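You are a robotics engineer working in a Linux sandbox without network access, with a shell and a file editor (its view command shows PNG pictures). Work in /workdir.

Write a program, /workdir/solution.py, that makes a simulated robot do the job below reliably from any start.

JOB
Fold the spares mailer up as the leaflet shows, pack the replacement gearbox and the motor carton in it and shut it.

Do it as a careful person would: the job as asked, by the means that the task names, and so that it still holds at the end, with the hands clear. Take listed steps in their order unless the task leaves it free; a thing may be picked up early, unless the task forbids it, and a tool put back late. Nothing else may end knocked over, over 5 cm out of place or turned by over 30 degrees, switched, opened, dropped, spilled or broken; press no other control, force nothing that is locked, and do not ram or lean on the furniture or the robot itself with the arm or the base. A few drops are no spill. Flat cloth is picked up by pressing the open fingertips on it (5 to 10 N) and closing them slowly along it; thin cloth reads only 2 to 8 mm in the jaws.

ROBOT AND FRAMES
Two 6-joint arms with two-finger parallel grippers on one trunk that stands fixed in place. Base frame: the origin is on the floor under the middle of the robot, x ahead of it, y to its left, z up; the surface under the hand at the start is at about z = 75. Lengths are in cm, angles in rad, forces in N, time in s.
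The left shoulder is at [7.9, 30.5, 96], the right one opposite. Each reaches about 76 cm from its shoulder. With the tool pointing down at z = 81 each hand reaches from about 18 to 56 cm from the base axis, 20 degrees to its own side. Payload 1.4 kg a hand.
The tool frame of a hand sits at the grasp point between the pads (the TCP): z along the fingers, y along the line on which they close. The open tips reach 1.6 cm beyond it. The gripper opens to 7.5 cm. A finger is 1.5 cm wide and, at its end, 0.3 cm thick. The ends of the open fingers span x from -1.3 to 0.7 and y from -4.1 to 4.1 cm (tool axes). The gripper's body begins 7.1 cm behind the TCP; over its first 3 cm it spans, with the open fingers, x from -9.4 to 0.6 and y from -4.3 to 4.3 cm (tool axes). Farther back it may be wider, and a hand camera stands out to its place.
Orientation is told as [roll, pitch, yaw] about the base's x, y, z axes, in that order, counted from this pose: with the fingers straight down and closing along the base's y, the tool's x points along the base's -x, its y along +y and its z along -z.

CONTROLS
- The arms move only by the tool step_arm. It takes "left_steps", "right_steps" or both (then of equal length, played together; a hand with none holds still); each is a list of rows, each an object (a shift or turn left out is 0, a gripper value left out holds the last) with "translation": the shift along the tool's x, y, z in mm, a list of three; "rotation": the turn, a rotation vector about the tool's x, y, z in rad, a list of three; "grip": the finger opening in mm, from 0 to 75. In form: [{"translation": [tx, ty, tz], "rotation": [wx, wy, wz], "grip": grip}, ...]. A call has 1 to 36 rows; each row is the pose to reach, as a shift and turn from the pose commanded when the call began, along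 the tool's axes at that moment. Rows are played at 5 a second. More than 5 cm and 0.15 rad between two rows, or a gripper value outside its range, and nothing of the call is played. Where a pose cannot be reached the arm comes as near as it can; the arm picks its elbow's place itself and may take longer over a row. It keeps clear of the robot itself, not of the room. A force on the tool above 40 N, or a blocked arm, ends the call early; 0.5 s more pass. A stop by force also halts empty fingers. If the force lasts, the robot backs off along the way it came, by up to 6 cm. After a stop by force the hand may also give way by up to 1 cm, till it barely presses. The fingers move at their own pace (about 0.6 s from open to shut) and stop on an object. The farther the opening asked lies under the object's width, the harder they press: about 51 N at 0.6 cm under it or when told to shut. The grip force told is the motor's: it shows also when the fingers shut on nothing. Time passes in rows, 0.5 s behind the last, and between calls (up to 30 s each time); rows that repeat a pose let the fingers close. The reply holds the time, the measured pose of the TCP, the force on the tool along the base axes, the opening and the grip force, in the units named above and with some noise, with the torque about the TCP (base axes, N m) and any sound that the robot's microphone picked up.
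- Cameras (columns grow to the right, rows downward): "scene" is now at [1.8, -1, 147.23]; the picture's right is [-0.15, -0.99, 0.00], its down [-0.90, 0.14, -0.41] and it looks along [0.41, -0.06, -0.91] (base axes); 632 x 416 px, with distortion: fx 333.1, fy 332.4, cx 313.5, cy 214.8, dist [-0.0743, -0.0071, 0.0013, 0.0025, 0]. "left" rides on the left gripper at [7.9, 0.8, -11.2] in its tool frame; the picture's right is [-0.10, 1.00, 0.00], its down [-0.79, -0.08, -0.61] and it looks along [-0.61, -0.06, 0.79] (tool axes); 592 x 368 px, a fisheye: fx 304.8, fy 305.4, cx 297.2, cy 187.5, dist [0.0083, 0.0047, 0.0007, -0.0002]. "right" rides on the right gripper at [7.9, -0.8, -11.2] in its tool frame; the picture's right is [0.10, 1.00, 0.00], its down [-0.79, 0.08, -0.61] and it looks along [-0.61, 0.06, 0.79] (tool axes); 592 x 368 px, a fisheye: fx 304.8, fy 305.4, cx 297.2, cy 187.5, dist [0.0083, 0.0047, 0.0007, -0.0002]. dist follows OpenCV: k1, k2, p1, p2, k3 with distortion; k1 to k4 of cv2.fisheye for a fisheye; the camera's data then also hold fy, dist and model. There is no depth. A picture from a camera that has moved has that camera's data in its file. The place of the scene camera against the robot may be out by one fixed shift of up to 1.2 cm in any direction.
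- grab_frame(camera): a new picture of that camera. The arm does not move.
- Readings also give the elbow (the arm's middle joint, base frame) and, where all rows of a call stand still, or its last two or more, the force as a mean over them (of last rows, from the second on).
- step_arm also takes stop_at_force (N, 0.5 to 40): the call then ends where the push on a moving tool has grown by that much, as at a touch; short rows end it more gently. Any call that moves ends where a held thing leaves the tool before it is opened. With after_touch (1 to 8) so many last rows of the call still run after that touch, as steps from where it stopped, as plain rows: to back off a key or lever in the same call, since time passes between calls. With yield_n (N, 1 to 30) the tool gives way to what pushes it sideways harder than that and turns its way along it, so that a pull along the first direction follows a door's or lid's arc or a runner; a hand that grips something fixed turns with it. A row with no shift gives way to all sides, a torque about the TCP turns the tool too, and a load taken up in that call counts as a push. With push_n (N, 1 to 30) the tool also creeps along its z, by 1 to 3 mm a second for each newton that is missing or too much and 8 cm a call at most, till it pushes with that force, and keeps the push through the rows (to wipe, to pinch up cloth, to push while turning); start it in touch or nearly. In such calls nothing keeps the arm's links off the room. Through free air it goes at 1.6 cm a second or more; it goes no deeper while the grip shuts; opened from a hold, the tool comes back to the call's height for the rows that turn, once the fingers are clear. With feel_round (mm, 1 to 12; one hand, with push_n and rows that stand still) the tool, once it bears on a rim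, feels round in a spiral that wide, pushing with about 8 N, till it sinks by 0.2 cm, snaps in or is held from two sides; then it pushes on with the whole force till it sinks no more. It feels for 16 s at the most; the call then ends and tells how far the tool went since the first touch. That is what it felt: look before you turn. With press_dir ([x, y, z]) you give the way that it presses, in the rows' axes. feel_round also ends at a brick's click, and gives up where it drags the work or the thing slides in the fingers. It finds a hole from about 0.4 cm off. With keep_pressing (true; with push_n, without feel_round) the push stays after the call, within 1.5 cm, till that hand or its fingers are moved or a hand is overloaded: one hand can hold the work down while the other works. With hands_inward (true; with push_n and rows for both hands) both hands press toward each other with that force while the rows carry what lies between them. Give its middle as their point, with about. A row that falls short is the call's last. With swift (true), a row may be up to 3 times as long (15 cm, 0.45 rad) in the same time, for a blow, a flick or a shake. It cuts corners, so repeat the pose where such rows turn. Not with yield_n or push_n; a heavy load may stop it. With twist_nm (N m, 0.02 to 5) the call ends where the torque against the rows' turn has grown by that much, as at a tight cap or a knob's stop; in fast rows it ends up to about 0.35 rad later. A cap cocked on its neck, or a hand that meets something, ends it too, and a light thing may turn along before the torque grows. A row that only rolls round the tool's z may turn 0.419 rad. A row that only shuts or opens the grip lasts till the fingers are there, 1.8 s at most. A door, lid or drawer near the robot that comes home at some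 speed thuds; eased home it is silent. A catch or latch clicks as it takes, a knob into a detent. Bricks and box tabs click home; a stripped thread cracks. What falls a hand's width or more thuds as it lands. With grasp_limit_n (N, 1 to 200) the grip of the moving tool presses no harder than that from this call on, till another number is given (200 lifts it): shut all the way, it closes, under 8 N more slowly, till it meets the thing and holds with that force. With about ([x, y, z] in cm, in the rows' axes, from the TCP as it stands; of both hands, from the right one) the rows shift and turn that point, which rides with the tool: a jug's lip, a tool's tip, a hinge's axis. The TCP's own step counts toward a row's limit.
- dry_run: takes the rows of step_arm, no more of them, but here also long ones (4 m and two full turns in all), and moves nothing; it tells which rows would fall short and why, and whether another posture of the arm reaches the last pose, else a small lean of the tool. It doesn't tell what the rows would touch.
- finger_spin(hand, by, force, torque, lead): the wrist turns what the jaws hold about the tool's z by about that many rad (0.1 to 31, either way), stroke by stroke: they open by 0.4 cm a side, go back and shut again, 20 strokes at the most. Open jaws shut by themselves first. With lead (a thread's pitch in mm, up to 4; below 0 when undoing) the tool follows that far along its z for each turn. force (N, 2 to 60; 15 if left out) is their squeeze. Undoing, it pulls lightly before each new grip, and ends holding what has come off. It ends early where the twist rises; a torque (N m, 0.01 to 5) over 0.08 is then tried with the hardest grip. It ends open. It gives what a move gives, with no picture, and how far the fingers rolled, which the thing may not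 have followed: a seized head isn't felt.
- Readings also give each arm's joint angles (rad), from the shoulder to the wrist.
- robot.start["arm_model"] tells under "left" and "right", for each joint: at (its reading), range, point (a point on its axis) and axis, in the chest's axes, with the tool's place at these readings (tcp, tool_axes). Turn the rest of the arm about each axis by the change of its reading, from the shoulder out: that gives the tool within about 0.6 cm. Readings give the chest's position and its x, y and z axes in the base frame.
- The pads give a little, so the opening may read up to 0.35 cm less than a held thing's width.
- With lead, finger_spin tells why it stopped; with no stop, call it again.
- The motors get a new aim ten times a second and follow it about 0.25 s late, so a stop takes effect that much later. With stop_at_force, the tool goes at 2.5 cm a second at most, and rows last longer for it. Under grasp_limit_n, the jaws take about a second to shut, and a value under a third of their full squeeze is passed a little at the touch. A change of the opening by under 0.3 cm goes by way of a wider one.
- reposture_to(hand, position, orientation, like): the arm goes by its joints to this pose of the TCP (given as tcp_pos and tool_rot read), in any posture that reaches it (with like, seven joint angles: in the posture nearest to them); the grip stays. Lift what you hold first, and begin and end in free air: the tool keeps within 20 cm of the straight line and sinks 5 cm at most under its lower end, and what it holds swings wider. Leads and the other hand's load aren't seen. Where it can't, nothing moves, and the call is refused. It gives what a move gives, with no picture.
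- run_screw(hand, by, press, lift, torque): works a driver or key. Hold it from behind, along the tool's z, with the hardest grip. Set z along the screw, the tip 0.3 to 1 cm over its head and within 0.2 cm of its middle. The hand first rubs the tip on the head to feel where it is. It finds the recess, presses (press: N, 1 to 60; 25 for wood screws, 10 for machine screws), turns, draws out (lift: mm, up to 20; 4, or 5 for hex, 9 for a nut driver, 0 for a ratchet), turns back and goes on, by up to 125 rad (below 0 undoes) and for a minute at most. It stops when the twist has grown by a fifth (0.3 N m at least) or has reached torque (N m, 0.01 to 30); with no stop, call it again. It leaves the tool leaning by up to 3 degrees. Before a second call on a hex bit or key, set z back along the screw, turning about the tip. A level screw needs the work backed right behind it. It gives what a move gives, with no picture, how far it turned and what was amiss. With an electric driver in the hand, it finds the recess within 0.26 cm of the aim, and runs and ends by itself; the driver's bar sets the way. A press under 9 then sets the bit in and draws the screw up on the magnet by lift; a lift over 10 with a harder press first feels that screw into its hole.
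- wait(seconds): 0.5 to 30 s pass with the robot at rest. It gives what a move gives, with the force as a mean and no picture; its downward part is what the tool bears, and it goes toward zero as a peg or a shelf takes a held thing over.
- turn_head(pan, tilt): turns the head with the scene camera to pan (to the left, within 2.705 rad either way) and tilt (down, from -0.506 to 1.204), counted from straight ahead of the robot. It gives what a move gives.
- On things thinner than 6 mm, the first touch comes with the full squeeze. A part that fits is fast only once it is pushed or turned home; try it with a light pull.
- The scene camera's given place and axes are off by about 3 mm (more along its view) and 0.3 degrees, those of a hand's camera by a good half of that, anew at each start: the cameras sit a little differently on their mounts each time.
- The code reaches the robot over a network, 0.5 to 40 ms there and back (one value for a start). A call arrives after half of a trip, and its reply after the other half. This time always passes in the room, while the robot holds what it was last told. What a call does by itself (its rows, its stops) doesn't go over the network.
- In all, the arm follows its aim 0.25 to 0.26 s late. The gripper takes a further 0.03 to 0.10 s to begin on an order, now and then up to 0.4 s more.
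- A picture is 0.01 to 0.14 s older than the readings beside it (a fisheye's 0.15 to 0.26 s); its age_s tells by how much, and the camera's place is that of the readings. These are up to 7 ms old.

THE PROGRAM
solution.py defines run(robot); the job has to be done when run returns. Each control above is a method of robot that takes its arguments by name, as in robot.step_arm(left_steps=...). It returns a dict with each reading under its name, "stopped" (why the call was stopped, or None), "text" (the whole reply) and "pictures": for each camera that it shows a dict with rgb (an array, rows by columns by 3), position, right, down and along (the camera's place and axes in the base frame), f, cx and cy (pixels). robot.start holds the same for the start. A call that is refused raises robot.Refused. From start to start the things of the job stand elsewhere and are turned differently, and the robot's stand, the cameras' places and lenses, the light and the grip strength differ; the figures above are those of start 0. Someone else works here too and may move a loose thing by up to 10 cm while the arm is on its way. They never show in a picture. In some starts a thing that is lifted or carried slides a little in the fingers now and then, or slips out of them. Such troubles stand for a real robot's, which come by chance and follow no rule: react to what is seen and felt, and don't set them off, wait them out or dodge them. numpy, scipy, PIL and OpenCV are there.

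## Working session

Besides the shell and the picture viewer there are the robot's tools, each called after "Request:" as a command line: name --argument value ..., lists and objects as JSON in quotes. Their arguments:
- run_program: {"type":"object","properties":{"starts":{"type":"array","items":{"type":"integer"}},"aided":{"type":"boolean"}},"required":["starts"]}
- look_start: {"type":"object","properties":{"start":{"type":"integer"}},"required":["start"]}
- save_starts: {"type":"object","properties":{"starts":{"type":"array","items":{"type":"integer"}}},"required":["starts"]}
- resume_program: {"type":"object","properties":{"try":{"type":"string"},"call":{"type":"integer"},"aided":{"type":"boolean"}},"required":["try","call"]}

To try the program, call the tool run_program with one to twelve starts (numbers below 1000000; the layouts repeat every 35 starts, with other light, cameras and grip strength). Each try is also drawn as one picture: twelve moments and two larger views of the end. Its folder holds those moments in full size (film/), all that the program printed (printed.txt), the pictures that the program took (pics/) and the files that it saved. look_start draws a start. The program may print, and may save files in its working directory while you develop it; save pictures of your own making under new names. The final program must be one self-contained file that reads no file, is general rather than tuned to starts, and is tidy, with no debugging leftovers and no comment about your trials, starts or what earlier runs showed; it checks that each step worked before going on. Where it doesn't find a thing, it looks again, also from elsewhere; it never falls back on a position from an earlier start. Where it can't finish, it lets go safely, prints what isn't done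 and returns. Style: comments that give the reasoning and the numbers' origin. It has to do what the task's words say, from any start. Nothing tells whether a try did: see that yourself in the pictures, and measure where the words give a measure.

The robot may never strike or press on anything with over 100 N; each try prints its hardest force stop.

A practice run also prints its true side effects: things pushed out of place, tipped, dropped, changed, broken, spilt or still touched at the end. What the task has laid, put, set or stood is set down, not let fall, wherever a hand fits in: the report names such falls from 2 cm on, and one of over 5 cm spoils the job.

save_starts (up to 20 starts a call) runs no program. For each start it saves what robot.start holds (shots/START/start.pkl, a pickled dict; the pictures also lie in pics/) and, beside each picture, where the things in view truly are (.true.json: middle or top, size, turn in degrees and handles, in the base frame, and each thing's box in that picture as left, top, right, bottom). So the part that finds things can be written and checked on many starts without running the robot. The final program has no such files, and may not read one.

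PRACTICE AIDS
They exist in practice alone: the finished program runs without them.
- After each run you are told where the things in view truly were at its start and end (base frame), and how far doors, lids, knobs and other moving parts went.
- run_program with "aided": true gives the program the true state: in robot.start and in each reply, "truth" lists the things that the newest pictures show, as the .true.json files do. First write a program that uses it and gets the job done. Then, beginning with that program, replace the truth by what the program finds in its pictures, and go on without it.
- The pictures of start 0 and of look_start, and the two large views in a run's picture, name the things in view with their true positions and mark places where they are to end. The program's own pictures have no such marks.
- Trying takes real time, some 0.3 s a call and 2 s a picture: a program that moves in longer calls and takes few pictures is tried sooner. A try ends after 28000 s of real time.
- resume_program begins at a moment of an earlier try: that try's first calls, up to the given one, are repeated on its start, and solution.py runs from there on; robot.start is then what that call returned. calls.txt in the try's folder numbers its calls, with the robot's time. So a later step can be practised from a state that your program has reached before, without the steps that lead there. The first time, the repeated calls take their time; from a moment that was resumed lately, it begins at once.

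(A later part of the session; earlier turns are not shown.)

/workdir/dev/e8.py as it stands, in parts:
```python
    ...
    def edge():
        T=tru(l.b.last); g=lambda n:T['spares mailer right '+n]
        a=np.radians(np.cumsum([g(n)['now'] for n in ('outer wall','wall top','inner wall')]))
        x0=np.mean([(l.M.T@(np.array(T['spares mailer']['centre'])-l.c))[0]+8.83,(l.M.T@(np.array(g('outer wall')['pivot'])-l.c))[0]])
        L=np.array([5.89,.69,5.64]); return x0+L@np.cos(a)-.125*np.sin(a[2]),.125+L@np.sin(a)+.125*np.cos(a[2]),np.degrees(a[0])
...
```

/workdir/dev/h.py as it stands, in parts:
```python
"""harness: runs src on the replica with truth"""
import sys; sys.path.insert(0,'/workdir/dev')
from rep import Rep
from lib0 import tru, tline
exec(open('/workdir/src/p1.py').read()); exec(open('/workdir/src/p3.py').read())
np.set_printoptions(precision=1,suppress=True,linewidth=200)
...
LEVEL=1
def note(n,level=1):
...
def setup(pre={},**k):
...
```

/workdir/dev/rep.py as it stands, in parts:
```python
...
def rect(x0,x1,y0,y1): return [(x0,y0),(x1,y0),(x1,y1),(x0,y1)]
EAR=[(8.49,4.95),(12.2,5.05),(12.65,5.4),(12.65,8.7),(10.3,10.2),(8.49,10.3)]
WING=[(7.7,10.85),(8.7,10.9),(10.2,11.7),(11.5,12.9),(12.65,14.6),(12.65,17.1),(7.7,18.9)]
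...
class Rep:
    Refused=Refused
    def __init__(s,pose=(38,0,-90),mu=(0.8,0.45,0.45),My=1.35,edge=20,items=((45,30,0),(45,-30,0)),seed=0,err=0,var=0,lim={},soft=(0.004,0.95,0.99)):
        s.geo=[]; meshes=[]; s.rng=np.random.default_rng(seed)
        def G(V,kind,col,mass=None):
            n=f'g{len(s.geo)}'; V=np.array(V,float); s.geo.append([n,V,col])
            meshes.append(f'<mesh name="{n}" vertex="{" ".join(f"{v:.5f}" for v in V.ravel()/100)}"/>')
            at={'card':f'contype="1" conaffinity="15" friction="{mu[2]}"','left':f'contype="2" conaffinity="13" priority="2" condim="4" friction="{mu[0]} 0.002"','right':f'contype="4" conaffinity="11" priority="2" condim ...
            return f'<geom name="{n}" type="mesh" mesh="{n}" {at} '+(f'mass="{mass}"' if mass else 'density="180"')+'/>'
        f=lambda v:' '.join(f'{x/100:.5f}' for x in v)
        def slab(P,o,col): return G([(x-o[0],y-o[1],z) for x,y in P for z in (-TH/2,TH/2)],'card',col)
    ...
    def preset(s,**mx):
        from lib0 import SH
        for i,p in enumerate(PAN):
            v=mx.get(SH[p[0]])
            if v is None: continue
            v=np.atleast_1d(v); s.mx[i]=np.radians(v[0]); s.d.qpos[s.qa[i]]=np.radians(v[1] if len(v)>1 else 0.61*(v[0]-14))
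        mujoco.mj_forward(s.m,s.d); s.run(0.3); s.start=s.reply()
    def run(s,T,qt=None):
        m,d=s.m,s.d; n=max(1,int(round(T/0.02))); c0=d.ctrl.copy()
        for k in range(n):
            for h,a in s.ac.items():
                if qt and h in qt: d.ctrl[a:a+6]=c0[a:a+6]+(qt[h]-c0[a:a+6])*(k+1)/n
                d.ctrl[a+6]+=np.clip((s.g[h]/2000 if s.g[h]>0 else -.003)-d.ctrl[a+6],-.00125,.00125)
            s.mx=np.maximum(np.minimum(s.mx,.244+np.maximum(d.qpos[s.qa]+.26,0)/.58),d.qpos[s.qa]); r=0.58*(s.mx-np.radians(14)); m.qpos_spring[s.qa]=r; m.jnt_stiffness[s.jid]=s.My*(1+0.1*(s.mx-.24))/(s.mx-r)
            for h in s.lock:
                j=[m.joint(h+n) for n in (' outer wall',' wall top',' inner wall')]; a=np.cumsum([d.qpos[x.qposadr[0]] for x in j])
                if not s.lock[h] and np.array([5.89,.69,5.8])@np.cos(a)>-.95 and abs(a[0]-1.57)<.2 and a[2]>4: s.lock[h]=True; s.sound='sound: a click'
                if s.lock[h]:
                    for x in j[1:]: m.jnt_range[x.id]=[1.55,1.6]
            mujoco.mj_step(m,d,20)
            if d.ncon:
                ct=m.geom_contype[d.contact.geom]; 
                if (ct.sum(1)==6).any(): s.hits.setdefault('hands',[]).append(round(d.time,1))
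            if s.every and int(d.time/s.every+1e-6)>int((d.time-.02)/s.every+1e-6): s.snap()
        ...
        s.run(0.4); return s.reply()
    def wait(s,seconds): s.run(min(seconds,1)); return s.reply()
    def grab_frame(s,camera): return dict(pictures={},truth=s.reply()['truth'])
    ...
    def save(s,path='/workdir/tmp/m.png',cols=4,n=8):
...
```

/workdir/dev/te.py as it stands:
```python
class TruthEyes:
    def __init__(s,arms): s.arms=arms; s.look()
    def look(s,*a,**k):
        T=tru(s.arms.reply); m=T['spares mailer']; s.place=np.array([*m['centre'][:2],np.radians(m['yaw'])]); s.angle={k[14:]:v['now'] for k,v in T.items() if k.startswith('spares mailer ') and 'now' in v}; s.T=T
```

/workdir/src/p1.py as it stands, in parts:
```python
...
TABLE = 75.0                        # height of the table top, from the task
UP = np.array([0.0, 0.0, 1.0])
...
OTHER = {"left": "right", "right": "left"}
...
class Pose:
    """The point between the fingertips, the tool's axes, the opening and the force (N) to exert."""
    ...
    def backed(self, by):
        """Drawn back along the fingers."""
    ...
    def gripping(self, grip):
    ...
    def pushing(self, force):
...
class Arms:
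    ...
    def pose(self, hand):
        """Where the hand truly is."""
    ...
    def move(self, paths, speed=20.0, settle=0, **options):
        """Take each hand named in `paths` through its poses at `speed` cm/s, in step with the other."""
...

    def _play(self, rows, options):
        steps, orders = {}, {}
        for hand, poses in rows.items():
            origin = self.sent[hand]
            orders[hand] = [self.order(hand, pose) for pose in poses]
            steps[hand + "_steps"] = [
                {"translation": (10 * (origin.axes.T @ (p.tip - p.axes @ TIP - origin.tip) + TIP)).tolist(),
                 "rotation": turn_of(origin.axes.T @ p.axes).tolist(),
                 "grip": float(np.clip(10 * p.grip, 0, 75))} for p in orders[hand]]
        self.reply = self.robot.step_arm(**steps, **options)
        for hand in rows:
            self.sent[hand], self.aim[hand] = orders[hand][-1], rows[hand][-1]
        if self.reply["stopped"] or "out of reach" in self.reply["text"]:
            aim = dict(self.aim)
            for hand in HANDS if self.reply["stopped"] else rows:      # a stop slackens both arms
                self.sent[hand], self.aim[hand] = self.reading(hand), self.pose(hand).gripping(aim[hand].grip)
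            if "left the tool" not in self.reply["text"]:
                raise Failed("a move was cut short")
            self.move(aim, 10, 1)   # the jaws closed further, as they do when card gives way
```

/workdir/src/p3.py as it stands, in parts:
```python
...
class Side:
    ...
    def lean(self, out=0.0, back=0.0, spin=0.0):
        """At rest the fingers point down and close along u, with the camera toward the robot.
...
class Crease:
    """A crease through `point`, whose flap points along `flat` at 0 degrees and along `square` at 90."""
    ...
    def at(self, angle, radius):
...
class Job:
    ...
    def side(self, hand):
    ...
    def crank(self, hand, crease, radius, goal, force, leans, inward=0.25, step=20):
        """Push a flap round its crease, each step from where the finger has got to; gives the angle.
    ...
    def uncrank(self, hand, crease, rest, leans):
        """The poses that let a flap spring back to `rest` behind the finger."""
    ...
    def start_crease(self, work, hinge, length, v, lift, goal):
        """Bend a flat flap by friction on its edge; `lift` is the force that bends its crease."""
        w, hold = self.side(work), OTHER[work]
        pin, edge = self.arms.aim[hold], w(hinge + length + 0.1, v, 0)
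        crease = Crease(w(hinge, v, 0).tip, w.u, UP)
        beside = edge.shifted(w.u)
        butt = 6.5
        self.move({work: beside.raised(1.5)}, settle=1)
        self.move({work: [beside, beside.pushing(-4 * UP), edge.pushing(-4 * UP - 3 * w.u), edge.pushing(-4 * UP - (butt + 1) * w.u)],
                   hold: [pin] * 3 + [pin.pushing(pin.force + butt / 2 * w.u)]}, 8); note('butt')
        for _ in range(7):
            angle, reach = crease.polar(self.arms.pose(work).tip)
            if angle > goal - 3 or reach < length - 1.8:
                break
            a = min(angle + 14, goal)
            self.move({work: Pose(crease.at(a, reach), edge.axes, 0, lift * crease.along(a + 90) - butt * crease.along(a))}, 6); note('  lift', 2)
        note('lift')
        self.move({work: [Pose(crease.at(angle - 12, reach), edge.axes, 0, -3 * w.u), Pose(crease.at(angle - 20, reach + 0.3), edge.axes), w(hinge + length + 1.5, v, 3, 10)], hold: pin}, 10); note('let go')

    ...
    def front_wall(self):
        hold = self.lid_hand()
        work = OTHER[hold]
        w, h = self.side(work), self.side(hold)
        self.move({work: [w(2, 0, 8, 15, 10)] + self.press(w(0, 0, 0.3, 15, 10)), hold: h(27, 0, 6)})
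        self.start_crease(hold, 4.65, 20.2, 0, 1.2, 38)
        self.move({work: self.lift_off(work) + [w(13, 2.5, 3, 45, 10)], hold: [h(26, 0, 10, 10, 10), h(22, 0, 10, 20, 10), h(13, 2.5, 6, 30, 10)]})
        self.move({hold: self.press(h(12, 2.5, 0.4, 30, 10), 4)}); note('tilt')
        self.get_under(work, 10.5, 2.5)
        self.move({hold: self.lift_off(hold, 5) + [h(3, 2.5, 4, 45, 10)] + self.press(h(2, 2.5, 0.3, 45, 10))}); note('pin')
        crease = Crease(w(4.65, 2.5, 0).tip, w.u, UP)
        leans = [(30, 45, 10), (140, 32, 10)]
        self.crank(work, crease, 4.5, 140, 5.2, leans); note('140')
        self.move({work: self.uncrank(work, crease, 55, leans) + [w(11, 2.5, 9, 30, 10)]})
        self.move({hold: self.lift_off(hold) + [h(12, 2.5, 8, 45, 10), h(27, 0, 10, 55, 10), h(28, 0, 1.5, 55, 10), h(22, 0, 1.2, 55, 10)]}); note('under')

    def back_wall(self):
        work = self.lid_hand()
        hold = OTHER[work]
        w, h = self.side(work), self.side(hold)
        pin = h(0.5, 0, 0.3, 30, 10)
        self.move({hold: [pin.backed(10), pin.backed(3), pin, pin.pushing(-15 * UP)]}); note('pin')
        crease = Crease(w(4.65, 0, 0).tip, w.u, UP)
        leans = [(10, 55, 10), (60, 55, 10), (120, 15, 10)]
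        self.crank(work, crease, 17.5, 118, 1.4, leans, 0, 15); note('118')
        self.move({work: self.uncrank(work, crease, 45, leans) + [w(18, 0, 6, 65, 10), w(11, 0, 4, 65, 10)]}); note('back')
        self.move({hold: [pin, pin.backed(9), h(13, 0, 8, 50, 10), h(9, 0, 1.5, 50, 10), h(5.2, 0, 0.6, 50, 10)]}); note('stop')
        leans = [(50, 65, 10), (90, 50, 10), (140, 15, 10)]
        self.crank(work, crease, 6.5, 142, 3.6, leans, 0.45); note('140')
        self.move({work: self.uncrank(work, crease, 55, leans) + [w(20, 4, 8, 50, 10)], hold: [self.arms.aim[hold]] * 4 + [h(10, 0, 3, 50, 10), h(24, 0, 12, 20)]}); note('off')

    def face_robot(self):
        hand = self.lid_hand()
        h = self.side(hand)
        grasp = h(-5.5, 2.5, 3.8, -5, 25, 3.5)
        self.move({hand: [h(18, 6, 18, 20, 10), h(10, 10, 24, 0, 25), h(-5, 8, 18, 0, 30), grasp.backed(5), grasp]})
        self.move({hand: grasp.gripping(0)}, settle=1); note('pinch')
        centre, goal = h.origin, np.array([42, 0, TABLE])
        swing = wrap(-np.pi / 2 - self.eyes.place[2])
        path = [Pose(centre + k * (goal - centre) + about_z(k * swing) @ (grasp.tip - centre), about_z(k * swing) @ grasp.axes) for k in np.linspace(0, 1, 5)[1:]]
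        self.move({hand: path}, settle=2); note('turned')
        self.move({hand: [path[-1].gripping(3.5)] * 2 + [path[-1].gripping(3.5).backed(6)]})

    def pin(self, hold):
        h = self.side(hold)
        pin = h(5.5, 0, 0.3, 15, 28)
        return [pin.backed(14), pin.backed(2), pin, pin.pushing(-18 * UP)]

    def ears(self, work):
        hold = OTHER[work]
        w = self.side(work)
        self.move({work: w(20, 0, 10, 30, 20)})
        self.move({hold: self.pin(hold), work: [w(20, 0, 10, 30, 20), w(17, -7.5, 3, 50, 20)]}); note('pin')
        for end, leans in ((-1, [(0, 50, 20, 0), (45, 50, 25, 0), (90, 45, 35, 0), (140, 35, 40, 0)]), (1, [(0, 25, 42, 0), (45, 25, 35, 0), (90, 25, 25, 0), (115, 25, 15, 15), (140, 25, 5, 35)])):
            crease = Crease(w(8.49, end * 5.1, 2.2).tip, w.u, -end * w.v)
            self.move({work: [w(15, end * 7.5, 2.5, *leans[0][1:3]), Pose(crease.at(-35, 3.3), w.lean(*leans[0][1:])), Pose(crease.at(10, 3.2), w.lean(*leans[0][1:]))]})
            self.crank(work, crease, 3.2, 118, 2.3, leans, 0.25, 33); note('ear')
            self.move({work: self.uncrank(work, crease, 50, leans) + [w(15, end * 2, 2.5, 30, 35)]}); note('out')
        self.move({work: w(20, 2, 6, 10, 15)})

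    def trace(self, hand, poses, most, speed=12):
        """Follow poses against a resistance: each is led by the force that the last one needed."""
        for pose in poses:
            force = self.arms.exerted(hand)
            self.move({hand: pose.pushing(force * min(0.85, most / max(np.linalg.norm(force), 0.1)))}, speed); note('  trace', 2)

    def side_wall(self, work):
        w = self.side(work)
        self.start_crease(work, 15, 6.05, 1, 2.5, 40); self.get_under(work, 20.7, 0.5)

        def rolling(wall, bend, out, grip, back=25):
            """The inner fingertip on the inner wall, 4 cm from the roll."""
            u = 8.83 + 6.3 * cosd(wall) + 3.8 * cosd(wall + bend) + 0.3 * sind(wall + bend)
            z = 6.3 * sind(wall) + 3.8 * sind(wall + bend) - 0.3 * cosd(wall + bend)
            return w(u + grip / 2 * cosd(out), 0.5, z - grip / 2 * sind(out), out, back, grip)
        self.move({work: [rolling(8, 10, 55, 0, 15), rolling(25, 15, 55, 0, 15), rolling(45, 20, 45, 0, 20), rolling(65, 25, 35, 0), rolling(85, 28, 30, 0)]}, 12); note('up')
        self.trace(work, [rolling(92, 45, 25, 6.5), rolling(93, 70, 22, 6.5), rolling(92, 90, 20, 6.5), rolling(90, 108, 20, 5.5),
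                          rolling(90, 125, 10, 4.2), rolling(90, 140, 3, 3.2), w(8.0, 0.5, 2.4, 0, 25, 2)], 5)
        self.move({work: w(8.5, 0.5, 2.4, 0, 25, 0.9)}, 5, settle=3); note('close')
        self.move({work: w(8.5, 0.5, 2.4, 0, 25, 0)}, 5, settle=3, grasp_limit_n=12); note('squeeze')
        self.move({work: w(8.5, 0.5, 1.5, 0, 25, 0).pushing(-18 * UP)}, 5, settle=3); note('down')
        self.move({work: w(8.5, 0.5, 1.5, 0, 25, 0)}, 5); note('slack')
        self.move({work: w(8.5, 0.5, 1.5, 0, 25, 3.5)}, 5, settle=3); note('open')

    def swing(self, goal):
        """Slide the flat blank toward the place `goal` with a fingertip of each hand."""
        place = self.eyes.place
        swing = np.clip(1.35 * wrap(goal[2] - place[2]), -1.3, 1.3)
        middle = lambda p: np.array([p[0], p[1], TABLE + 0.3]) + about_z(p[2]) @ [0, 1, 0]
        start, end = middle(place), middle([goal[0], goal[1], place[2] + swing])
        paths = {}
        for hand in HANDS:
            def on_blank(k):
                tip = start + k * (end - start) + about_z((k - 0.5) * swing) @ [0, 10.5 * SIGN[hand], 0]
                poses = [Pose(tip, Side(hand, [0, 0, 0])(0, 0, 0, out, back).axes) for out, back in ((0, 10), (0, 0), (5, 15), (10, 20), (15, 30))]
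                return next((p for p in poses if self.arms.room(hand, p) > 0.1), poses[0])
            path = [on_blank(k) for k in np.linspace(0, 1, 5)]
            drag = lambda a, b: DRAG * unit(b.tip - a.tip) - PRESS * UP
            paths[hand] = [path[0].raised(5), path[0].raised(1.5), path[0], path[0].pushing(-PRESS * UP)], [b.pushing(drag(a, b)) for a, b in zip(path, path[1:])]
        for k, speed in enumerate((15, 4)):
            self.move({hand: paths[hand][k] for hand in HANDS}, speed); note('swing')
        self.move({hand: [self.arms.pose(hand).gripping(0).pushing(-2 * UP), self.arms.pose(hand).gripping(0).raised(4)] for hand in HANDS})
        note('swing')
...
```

```bash
cd /workdir
python3 - <<'E'
s=open('dev/rep.py').read()
a=s.index("            s.mx=np.maximum(np.minimum"); b=s.index("            for h in s.lock:")
s=s[:a]+"            s.creep(0.02)\n"+s[b:]
s=s.replace("    def run(s,T,qt=None):","""    def creep(s,dt):
        q=s.d.qpos[s.qa]; r=s.m.qpos_spring[s.qa]; y=.244
        r=np.maximum(r,np.minimum(q-y,.55*(q-y))); r=np.minimum(r,np.maximum(q+y,.58*(q+y))); r=r+np.maximum(.66*(q-y)-r,0)*(q>y)*(1-np.exp(-dt/6.6))
        s.m.qpos_spring[s.qa]=r; s.m.jnt_stiffness[s.jid]=s.My/(y+.72*abs(r))
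    def run(s,T,qt=None):""")
s=s.replace("s.mx[i]=np.radians(v[0]); s.d.qpos[s.qa[i]]=np.radians(v[1] if len(v)>1 else 0.61*(v[0]-14))","s.m.qpos_spring[s.qa[i]]=np.radians(v[0]); s.d.qpos[s.qa[i]]=np.radians(v[-1])")
s=s.replace("def wait(s,seconds): s.run(min(seconds,1))","def wait(s,seconds): s.creep(seconds); s.run(min(seconds,.5))").replace("mu=(0.8,0.45,0.45)","mu=(1.0,0.45,0.6)")
s=s.replace("(10.3,10.2),(8.49,10.3)","(10.3,10.25),(8.49,10.3)")
open('dev/rep.py','w').write(s)
s=open('src/p1.py').read()
s=s.replace("    def _play(self","""    def wait(self, seconds):
        self.reply = self.robot.wait(seconds=seconds)

    def _play(self""")
open('src/p1.py','w').write(s)
s=open('src/p3.py').read()
s=s.replace("self.crank(work, crease, 4.5, 140, 5.2, leans); note('140')","self.crank(work, crease, 4.5, 146, 6.5, leans); self.arms.wait(25); note('140')")
a=s.index("        leans = [(50, 65, 10), (90, 50, 10), (140, 15, 10)]"); b=s.index("    def face_robot")
s=s[:a]+'''        leans = [(50, 65, 10), (90, 50, 10), (140, 35, 10)]
        self.crank(work, crease, 5.0, 150, 5.5, leans, 0.5); note('140')
        self.move({work: self.arms.pose(work).gripping(0).pushing(-13 * UP - 2 * w.u)}, 8); note('hold')
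        lid = Crease(h(-0.15, 0, 3.9).tip, h.u, UP)
        arc = [Pose(lid.at(a, 7.8), h.lean(lean, 10)) for a, lean in ((15, 55), (40, 55), (65, 50), (85, 40), (102, 35))]
        self.move({hold: [h(8, 0, 2, 55, 10)] + arc[:-1] + [arc[-1].pushing(-2 * h.u)]}, 12); note('lid')
        self.arms.wait(5)
        self.move({hold: arc[-2:0:-1] + [h(24, 0, 12, 20)]}); note('lid')
        self.arms.wait(15)
        self.move({work: self.uncrank(work, crease, 75, leans) + [w(16, 0, 3, 65, 10), w(24, 4, 8, 50, 10)]}); note('off')

'''+s[b:]
s=s.replace("[h(18, 6, 18, 20, 10), h(10, 10, 24, 0, 25)","[h(24, 8, 18, 20, 10), h(12, 12, 24, 0, 25)")
a=s.index("    def pin(self"); b=s.index("    def trace")
s=s[:a]+'''    def pin(self, hold):
        h = self.side(hold)
        pin = h(5.5, 0.3, 0.3, 15, 20)
        return [pin.backed(14), pin.backed(2), pin, pin.pushing(-15 * UP)]

    def ears(self, work):
        hold = OTHER[work]
        w = self.side(work)
        self.move({work: w(20, 2, 10, 30, 20)})
        self.move({hold: self.pin(hold), work: [w(20, 0, 10, 30, 20), w(17, -7.5, 2, 45, 25)]}); note('pin')
        for end, leans in ((-1, [(0, 45, 25, 0), (45, 45, 25, 0), (90, 40, 30, 0), (140, 35, 40, 0)]), (1, [(0, 25, 42, 0), (45, 25, 35, 0), (90, 25, 25, 0), (115, 25, 15, 15), (140, 25, 5, 35)])):
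            crease = Crease(w(8.49, end * 4.8, 1.5).tip, w.u, -end * w.v)
            self.move({work: [w(15, end * 7, 1.8, *leans[0][1:3]), Pose(crease.at(-35, 3.3), w.lean(*leans[0][1:])), Pose(crease.at(10, 3.2), w.lean(*leans[0][1:]))]})
            self.crank(work, crease, 3.1, 135, 1.2, leans, 0.25, 30); self.arms.wait(12); note('ear')
            self.move({work: self.uncrank(work, crease, 70, leans) + [w(15, end * 1, 2, 30, 35)]}); note('out')
        self.move({work: w(20, 2, 6, 10, 15)})

'''+s[b:]
a=s.index("        self.trace(work, [rolling(92, 45"); b=s.index("    def swing")
s=s[:a]+'''        self.trace(work, [rolling(92, 45, 25, 6.5), rolling(93, 70, 22, 6.5), rolling(92, 90, 20, 6.5), rolling(90, 108, 20, 5.5),
                          rolling(90, 125, 10, 4.2), rolling(90, 140, 3, 3.2), w(7.9, 0.5, 2.5, 0, 20, 2.4)], 5)
        z = self.arms.pose(work).tip[2] - TABLE
        self.move({work: [w(8, 0.5, z + 0.1, 0, 20, 2), w(8.4, 0.5, z + 0.3, 0, 20, 0.95)]}, 5, settle=3); note('close')
        for force in (6, 12, 18):
            self.move({work: w(8.4, 0.5, z - 0.3, 0, 20, 0.95).pushing(-force * UP)}, 5, settle=3); note('down')
        self.move({work: w(8.4, 0.5, z, 0, 20, 0.95)}, 8); note('slack')
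        self.move({work: w(8.4, 0.5, z, 0, 20, 3.5)}, 5, settle=3); note('open')
        self.move({work: [w(8.4, 0.5, z, 0, 20, 3.5).backed(7), w(14, 4, 12, 15, 20)], OTHER[work]: self.pin(OTHER[work])[-2::-1]}); note('off')

'''+s[b:]
s=s.replace("def rolling(wall, bend, out, grip, back=25)","def rolling(wall, bend, out, grip, back=20)")
s=s.replace("""            a = min(angle + 14, goal)
            self.move({work: Pose(crease.at(a, reach), edge.axes, 0, lift *""","""            a = min(angle + 14, goal + 30 / length)
            self.move({work: Pose(crease.at(a, reach), edge.axes, 0, lift *""").replace("self.start_crease(work, 15, 6.05, 1, 2.5, 40)","self.start_crease(work, 15, 6.05, 1, 3.5, 46)")
open('src/p3.py','w').write(s)
E
cat > tmp/t.py <<'E'
exec(open('/workdir/dev/h.py').read())
R,J=setup(pose=(37.6,1.5,-173),items=((45,45,0),(45,-45,0))); R.views=[(90,10)]
J.front_wall(); J.eyes.look(); J.back_wall(); J.eyes.look(); J.face_robot(); J.eyes.look()
R.film=R.film[-8:]; R.save(n=8)
for s in ('right','left'):
    ONLY=[s]; J.ears(s); J.eyes.look(); J.side_wall(s); J.eyes.look()
E
python3 tmp/t.py | tail -n +6 | cut -c1-210
```

```text
20.9 pin: L[9.6 2.7 0.2]F[-1.5 -0.1 -0.4]w0.00 R[2.1 2.4 0.5]F[ -1.6  -0.3 -16.4]w0.00 | M[37.68, 1.43, 75.29] -173.1 tilt2 F=10 B=2 LID=20  
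30.2 140: L[1.6 3.  2.8]F[ -7.8  -1.2 -13.7]w0.00 R[2.1 2.4 0.4]F[ -1.3  -0.3 -16.2]w0.00 | M[37.36, 1.33, 75.12] -172.5 tilt0 F=140 LID=19 lfe=-1 rfe=-1  
35.6 under: L[10.7  2.6  9. ]F[1.6 0.  1.2]w0.00 R[22.1  0.2  1. ]F[-0.3 -0.7  0.2]w0.00 | M[37.34, 1.38, 75.13] -172.4 tilt0 F=85 LID=19 lfe=-1 rfe=-1  
38.6 pin: L[-1.7  0.3  2.3]F[  0.7  -1.9 -18.3]w0.00 R[22.   0.1  1. ]F[-0.2 -0.6  0.3]w0.00 | M[37.43, 1.41, 75.12] -172.3 tilt0 F=112 LID=20 lfe=-1 rfe=-1  
45.0 118: L[-1.6 -0.   2.2]F[  0.9  -1.5 -17.6]w0.00 R[-2.2 -0.2 16.1]F[-4.  -0.3 -4.2]w0.00 | M[37.67, 1.76, 76.35] -171.5 tilt15 F=128 B=51 LID=71 T=7 lfe=-1 rfe=-1 ro=0  
48.2 back: L[-1.7 -0.1  2.1]F[  1.8  -1.2 -16.5]w0.00 R[11.1  0.1  4.1]F[-1.8 -1.1 -0.6]w0.00 | M[37.76, 1.85, 75.12] -171.2 tilt0 F=116 B=23 LID=35 lfe=-1 rfe=-1  
51.2 stop: L[5.4 0.4 0.8]F[-3.5 -1.  -2.7]w0.00 R[11.1 -0.1  4.1]F[-1.4 -0.6 -0.4]w0.00 | M[37.77, 1.86, 75.13] -171.3 tilt0 F=86 B=23 LID=35 lfe=-1 rfe=-1  
56.8 140: L[5.8 0.2 0.3]F[-3.6 -0.5 -1.9]w0.00 R[-2.2  0.   5.2]F[ -6.6  -1.4 -15.8]w0.00 | M[37.79, 2.19, 75.12] -171.4 tilt0 F=85 B=140 LID=8 T=-9 lfe=-1 rfe=-1 lbe=-1 rbe=-1  
57.4 hold: L[5.8 0.2 0.2]F[-3.5 -0.5 -1.7]w0.00 R[-2.3  0.   5.2]F[ -1.7   0.  -12.9]w0.00 | M[37.77, 2.27, 75.13] -171.4 tilt0 F=84 B=140 LID=8 T=-9 lfe=-0 rfe=-1 lbe=-1 rbe=-1  
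60.2 lid: L[ 1.   0.1 10.3]F[-9.2 -0.3 -3.2]w0.00 R[-0.8  0.2  4.1]F[ -4.2   0.1 -12.8]w0.00 | M[37.48, 3.11, 75.12] -171.4 tilt0 F=84 B=136 LID=-52 T=1 lfe=-0 rfe=-0 lbe=-1 rbe=-1  
63.1 lid: L[23.7 -0.1 12.1]F[0.8 0.3 0.2]w0.00 R[-1.1  0.4  3.7]F[ -2.2   0.7 -10.1]w0.00 | M[37.38, 3.26, 75.13] -171.2 tilt0 F=84 B=140 LID=-21 lfe=-0 rfe=-0 lbe=-1 rbe=-1  
66.4 off: L[23.7 -0.1 12.1]F[0.7 0.3 0.1]w0.00 R[23.9  3.6  8.1]F[0.9 0.8 0.2]w0.00 | M[37.38, 6.57, 75.13] -174.9 tilt0 F=84 B=83 LID=-23 lfe=-0 rfe=-0 lbe=-1 rbe=-1  
71.4 pinch: L[18.5  1.5 12.1]F[0.7 0.3 0.1]w0.00 R[-5.4  2.5  4. ]F[-0.5  0.  -0.7]w0.14 | M[37.35, 6.88, 75.13] -175.2 tilt0 F=84 B=82 LID=-23 lfe=-0 rfe=-0 lbe=-1 rbe=-1  
74.6 turned: L[18.5  1.5 12.1]F[0.7 0.3 0.1]w0.00 R[8.6 1.2 4. ]F[0.1 0.7 0.3]w0.14 | M[42.01, 0.36, 75.14] -90.3 tilt0 F=84 B=81 LID=-24 lfe=-0 rfe=-0 lbe=-1 rbe=-1  
82.2 pin: R[16.9 -7.2  1.8]F[-0.1 -0.1  0.8]w0.00 | M[42.04, 0.36, 75.12] -90.2 tilt0 F=84 B=83 LID=-23 lfe=-0 rfe=-0 lbe=-1 rbe=-1  
88.5 ear: R[ 6.4 -3.9  2.8]F[-2.6 -2.4 -3.2]w0.00 | M[42.26, 0.47, 75.12] -89.3 tilt0 F=83 B=70 LID=-23 lfe=-0 rfe=-0 lbe=-1 rbe=140  
90.3 out: R[14.7 -0.9  1.9]F[1.7 0.7 1.7]w0.00 | M[42.33, 0.48, 75.12] -89.0 tilt0 F=83 B=84 LID=-23 lfe=-0 rfe=-0 lbe=-1 rbe=86  
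96.0 ear: R[7.1 2.7 1.6]F[-5.1  2.3 -2.7]w0.00 | M[42.01, 0.78, 75.12] -89.9 tilt0 F=90 B=84 LID=-23 lfe=-0 rfe=131 lbe=-1 rbe=86  
98.6 out: R[15.   1.1  1.7]F[0.9 1.2 2.7]w0.00 | M[41.94, 0.71, 75.12] -90.3 tilt0 F=82 B=84 LID=-23 lfe=-0 rfe=76 lbe=-1 rbe=86  
103.0 butt: R[21.3  1.   0. ]F[-7.6  0.  -4. ]w0.00 | M[41.98, 0.56, 75.12] -90.5 tilt0 F=82 B=84 LID=-23 lfe=-0 rfe=76 lbe=-1 rbe=86 ri=0  
105.6 lift: R[18.3  1.2  5.1]F[-5.1 -0.5 -4.1]w0.00 | M[41.95, 0.44, 75.12] -90.9 tilt0 F=82 B=84 LID=-23 lfe=-0 rfe=76 lbe=-1 rbe=86 rt=8 ri=57  
107.2 let go: R[22.7  1.1  2.9]F[-0.5 -0.3  0.3]w0.00 | M[41.93, 0.4, 75.12] -91.1 tilt0 F=82 B=84 LID=-23 lfe=-0 rfe=76 lbe=-1 rbe=86 ri=26  
109.6 under: R[19.5  0.5  0.4]F[-0.6 -0.4 -0.4]w0.00 | M[41.94, 0.36, 75.12] -91.1 tilt0 F=82 B=84 LID=-23 lfe=-0 rfe=76 lbe=-1 rbe=86 ri=26  
112.0 up: R[ 8.3  0.7 10.1]F[-0.6 -0.7 -1.7]w0.00 | M[41.81, 0.29, 75.11] -92.2 tilt0 F=81 B=84 LID=-23 lfe=-0 rfe=85 lbe=-1 rbe=86 ro=77 rt=8 ri=44  
118.2 close: R[8.9 0.5 2.6]F[-0.8  0.8  1.5]w0.98 | M[41.6, 0.19, 75.12] -93.8 tilt0 F=82 B=84 LID=-23 lfe=-1 rfe=90 lbe=-1 rbe=90 ro=91 rt=89 ri=92 sound: a click 
119.8 down: R[9.  0.6 2.4]F[-0.9 -0.2 -6.8]w0.99 | M[41.51, 0.14, 75.12] -94.3 tilt0 F=82 B=84 LID=-22 lfe=-1 rfe=90 lbe=-1 rbe=90 ro=91 rt=89 ri=92  
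121.4 down: R[9.1 0.9 1.5]F[-0.2  0.9 -8.3]w1.00 | M[41.41, 0.08, 75.12] -94.9 tilt0 F=82 B=84 LID=-23 lfe=-1 rfe=89 lbe=-1 rbe=89 ro=90 rt=90 ri=92  
123.0 down: R[9.2 1.4 0.5]F[ 0.8  2.1 -9.1]w0.99 | M[41.3, 0.04, 75.12] -95.2 tilt0 F=82 B=84 LID=-23 lfe=-1 rfe=89 lbe=-1 rbe=89 ro=90 rt=90 ri=92  
124.4 slack: R[9.1 1.4 1.4]F[0.2 0.5 5.3]w0.99 | M[41.28, 0.04, 75.6] -95.3 tilt3 F=82 B=84 LID=-22 lfe=-1 rfe=88 lbe=-1 rbe=88 lo=3 ro=89 rt=89 ri=92  
125.6 open: R[8.7 0.7 2.4]F[-0.1  0.   0.9]w3.50 | M[41.26, 0.07, 75.12] -95.3 tilt0 F=82 B=84 LID=-23 lfe=-1 rfe=88 lbe=-1 rbe=88 ro=88 rt=89 ri=89  
127.6 off: R[14.1  4.1 11.9]F[-0.4 -0.   0.5]w0.00 | M[41.27, 0.07, 75.13] -95.4 tilt0 F=82 B=84 LID=-23 lfe=-1 rfe=88 lbe=-1 rbe=88 ro=88 rt=89 ri=89  
131.6 pin: L[17.  -7.2  1.8]F[-0.4 -0.3  0.4]w0.00 | M[41.36, 0.01, 75.11] -95.5 tilt0 F=82 B=84 LID=-24 lfe=-1 rfe=88 lbe=-1 rbe=88 ro=89 rt=92 ri=89  
137.1 ear: L[ 6.5 -2.9  2.2]F[-1.5 -1.5 -1.1]w0.00 | M[41.11, -1.38, 75.12] -92.8 tilt0 F=81 B=83 LID=-22 lfe=-0 rfe=88 lbe=123 rbe=88 ro=88 rt=89 ri=89  
138.9 out: L[14.7 -0.8  1.9]F[1.3 0.2 1.2]w0.00 | M[41.11, -1.46, 75.12] -93.1 tilt0 F=81 B=83 LID=-23 lfe=-0 rfe=88 lbe=76 rbe=88 ro=88 rt=89 ri=89  
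145.0 ear: L[6.4 2.8 1.5]F[-0.5  0.5 -0.5]w0.00 | M[40.97, -1.6, 75.11] -93.2 tilt0 F=81 B=83 LID=-23 lfe=0 rfe=88 lbe=76 rbe=88 ro=88 rt=89 ri=89  
147.4 out: L[15.   1.1  1.7]F[0.7 0.9 2.3]w0.00 | M[40.94, -1.63, 75.11] -93.2 tilt0 F=81 B=83 LID=-23 lfe=0 rfe=88 lbe=76 rbe=88 ro=88 rt=89 ri=89  
151.8 butt: L[21.2  1.   0. ]F[-7.5  0.1 -3.9]w0.00 | M[40.89, -1.67, 75.12] -93.2 tilt0 F=81 B=83 LID=-23 lfe=0 rfe=88 lbe=76 rbe=88 ro=88 rt=89 ri=89  
154.4 lift: L[18.3  1.2  5. ]F[-5.4 -0.4 -4.1]w0.00 | M[40.8, -1.64, 75.12] -92.9 tilt0 F=81 B=84 LID=-23 lfe=0 rfe=88 lbe=76 rbe=88 ro=88 lt=7 rt=89 li=55 ri=89 lw=0  
156.0 let go: L[22.7  1.1  2.9]F[-0.5 -0.3  0.3]w0.00 | M[40.76, -1.66, 75.12] -92.8 tilt0 F=81 B=84 LID=-23 lfe=0 rfe=88 lbe=76 rbe=88 ro=88 rt=89 li=24 ri=89 lw=0  
158.4 under: L[19.6  0.6  0.3]F[-0.4 -0.5 -0.1]w0.00 | M[40.75, -1.68, 75.12] -92.8 tilt0 F=81 B=84 LID=-23 lfe=0 rfe=88 lbe=76 rbe=88 ro=88 rt=89 li=24 ri=89 lw=0  
160.8 up: L[ 8.1  0.4 10.1]F[ 0.1 -0.1 -1. ]w0.00 | M[40.71, -1.68, 75.12] -92.5 tilt0 F=81 B=84 LID=-23 lfe=1 rfe=88 lbe=76 rbe=88 ro=88 lt=4 rt=89 li=26 ri=89 lw=0  
167.0 close: L[8.1 0.5 2.6]F[0.2 0.1 0.6]w0.95 | M[40.7, -1.71, 75.12] -92.5 tilt0 F=81 B=84 LID=-23 lfe=1 rfe=88 lbe=76 rbe=88 ro=88 lt=4 rt=89 li=26 ri=89 lw=0  
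168.6 down: L[9.  1.9 0.7]F[-0.   0.1 -1. ]w0.95 | M[40.7, -1.72, 75.12] -92.5 tilt0 F=81 B=84 LID=-23 lfe=1 rfe=88 lbe=76 rbe=88 ro=88 lt=4 rt=89 li=26 ri=89 lw=0  
170.2 down: L[9.2 2.2 0.5]F[ 0.3  0.5 -5.9]w0.95 | M[40.67, -1.7, 75.12] -92.5 tilt0 F=81 B=84 LID=-23 lfe=1 rfe=88 lbe=76 rbe=88 ro=88 lt=4 rt=89 li=26 ri=89 lw=1  
171.8 down: L[9.2 2.2 0.5]F[  0.5   0.7 -11.9]w0.95 | M[40.67, -1.65, 75.12] -92.5 tilt0 F=81 B=84 LID=-23 lfe=1 rfe=88 lbe=76 rbe=88 ro=88 lt=4 rt=89 li=26 ri=89 lw=1  
173.2 slack: L[8.4 0.9 2.2]F[ 0.3 -0.3  0.8]w0.95 | M[40.67, -1.66, 75.12] -92.5 tilt0 F=81 B=84 LID=-23 lfe=1 rfe=88 lbe=76 rbe=88 ro=88 lt=4 rt=89 li=26 ri=89 lw=1  
174.4 open: L[8.4 0.9 2.2]F[ 0.3 -0.3  0.8]w3.50 | M[40.67, -1.67, 75.12] -92.6 tilt0 F=81 B=84 LID=-23 lfe=1 rfe=88 lbe=76 rbe=88 ro=88 lt=4 rt=89 li=26 ri=89 lw=1  
176.4 off: L[14.   4.1 11.9]F[-0.4 -0.1  0.5]w0.00 | M[40.63, -2.28, 75.14] -91.9 tilt0 F=81 B=84 LID=-23 lfe=1 rfe=88 lbe=76 rbe=88 ro=88 lt=4 rt=89 li=26 ri=89 lw=1  
```

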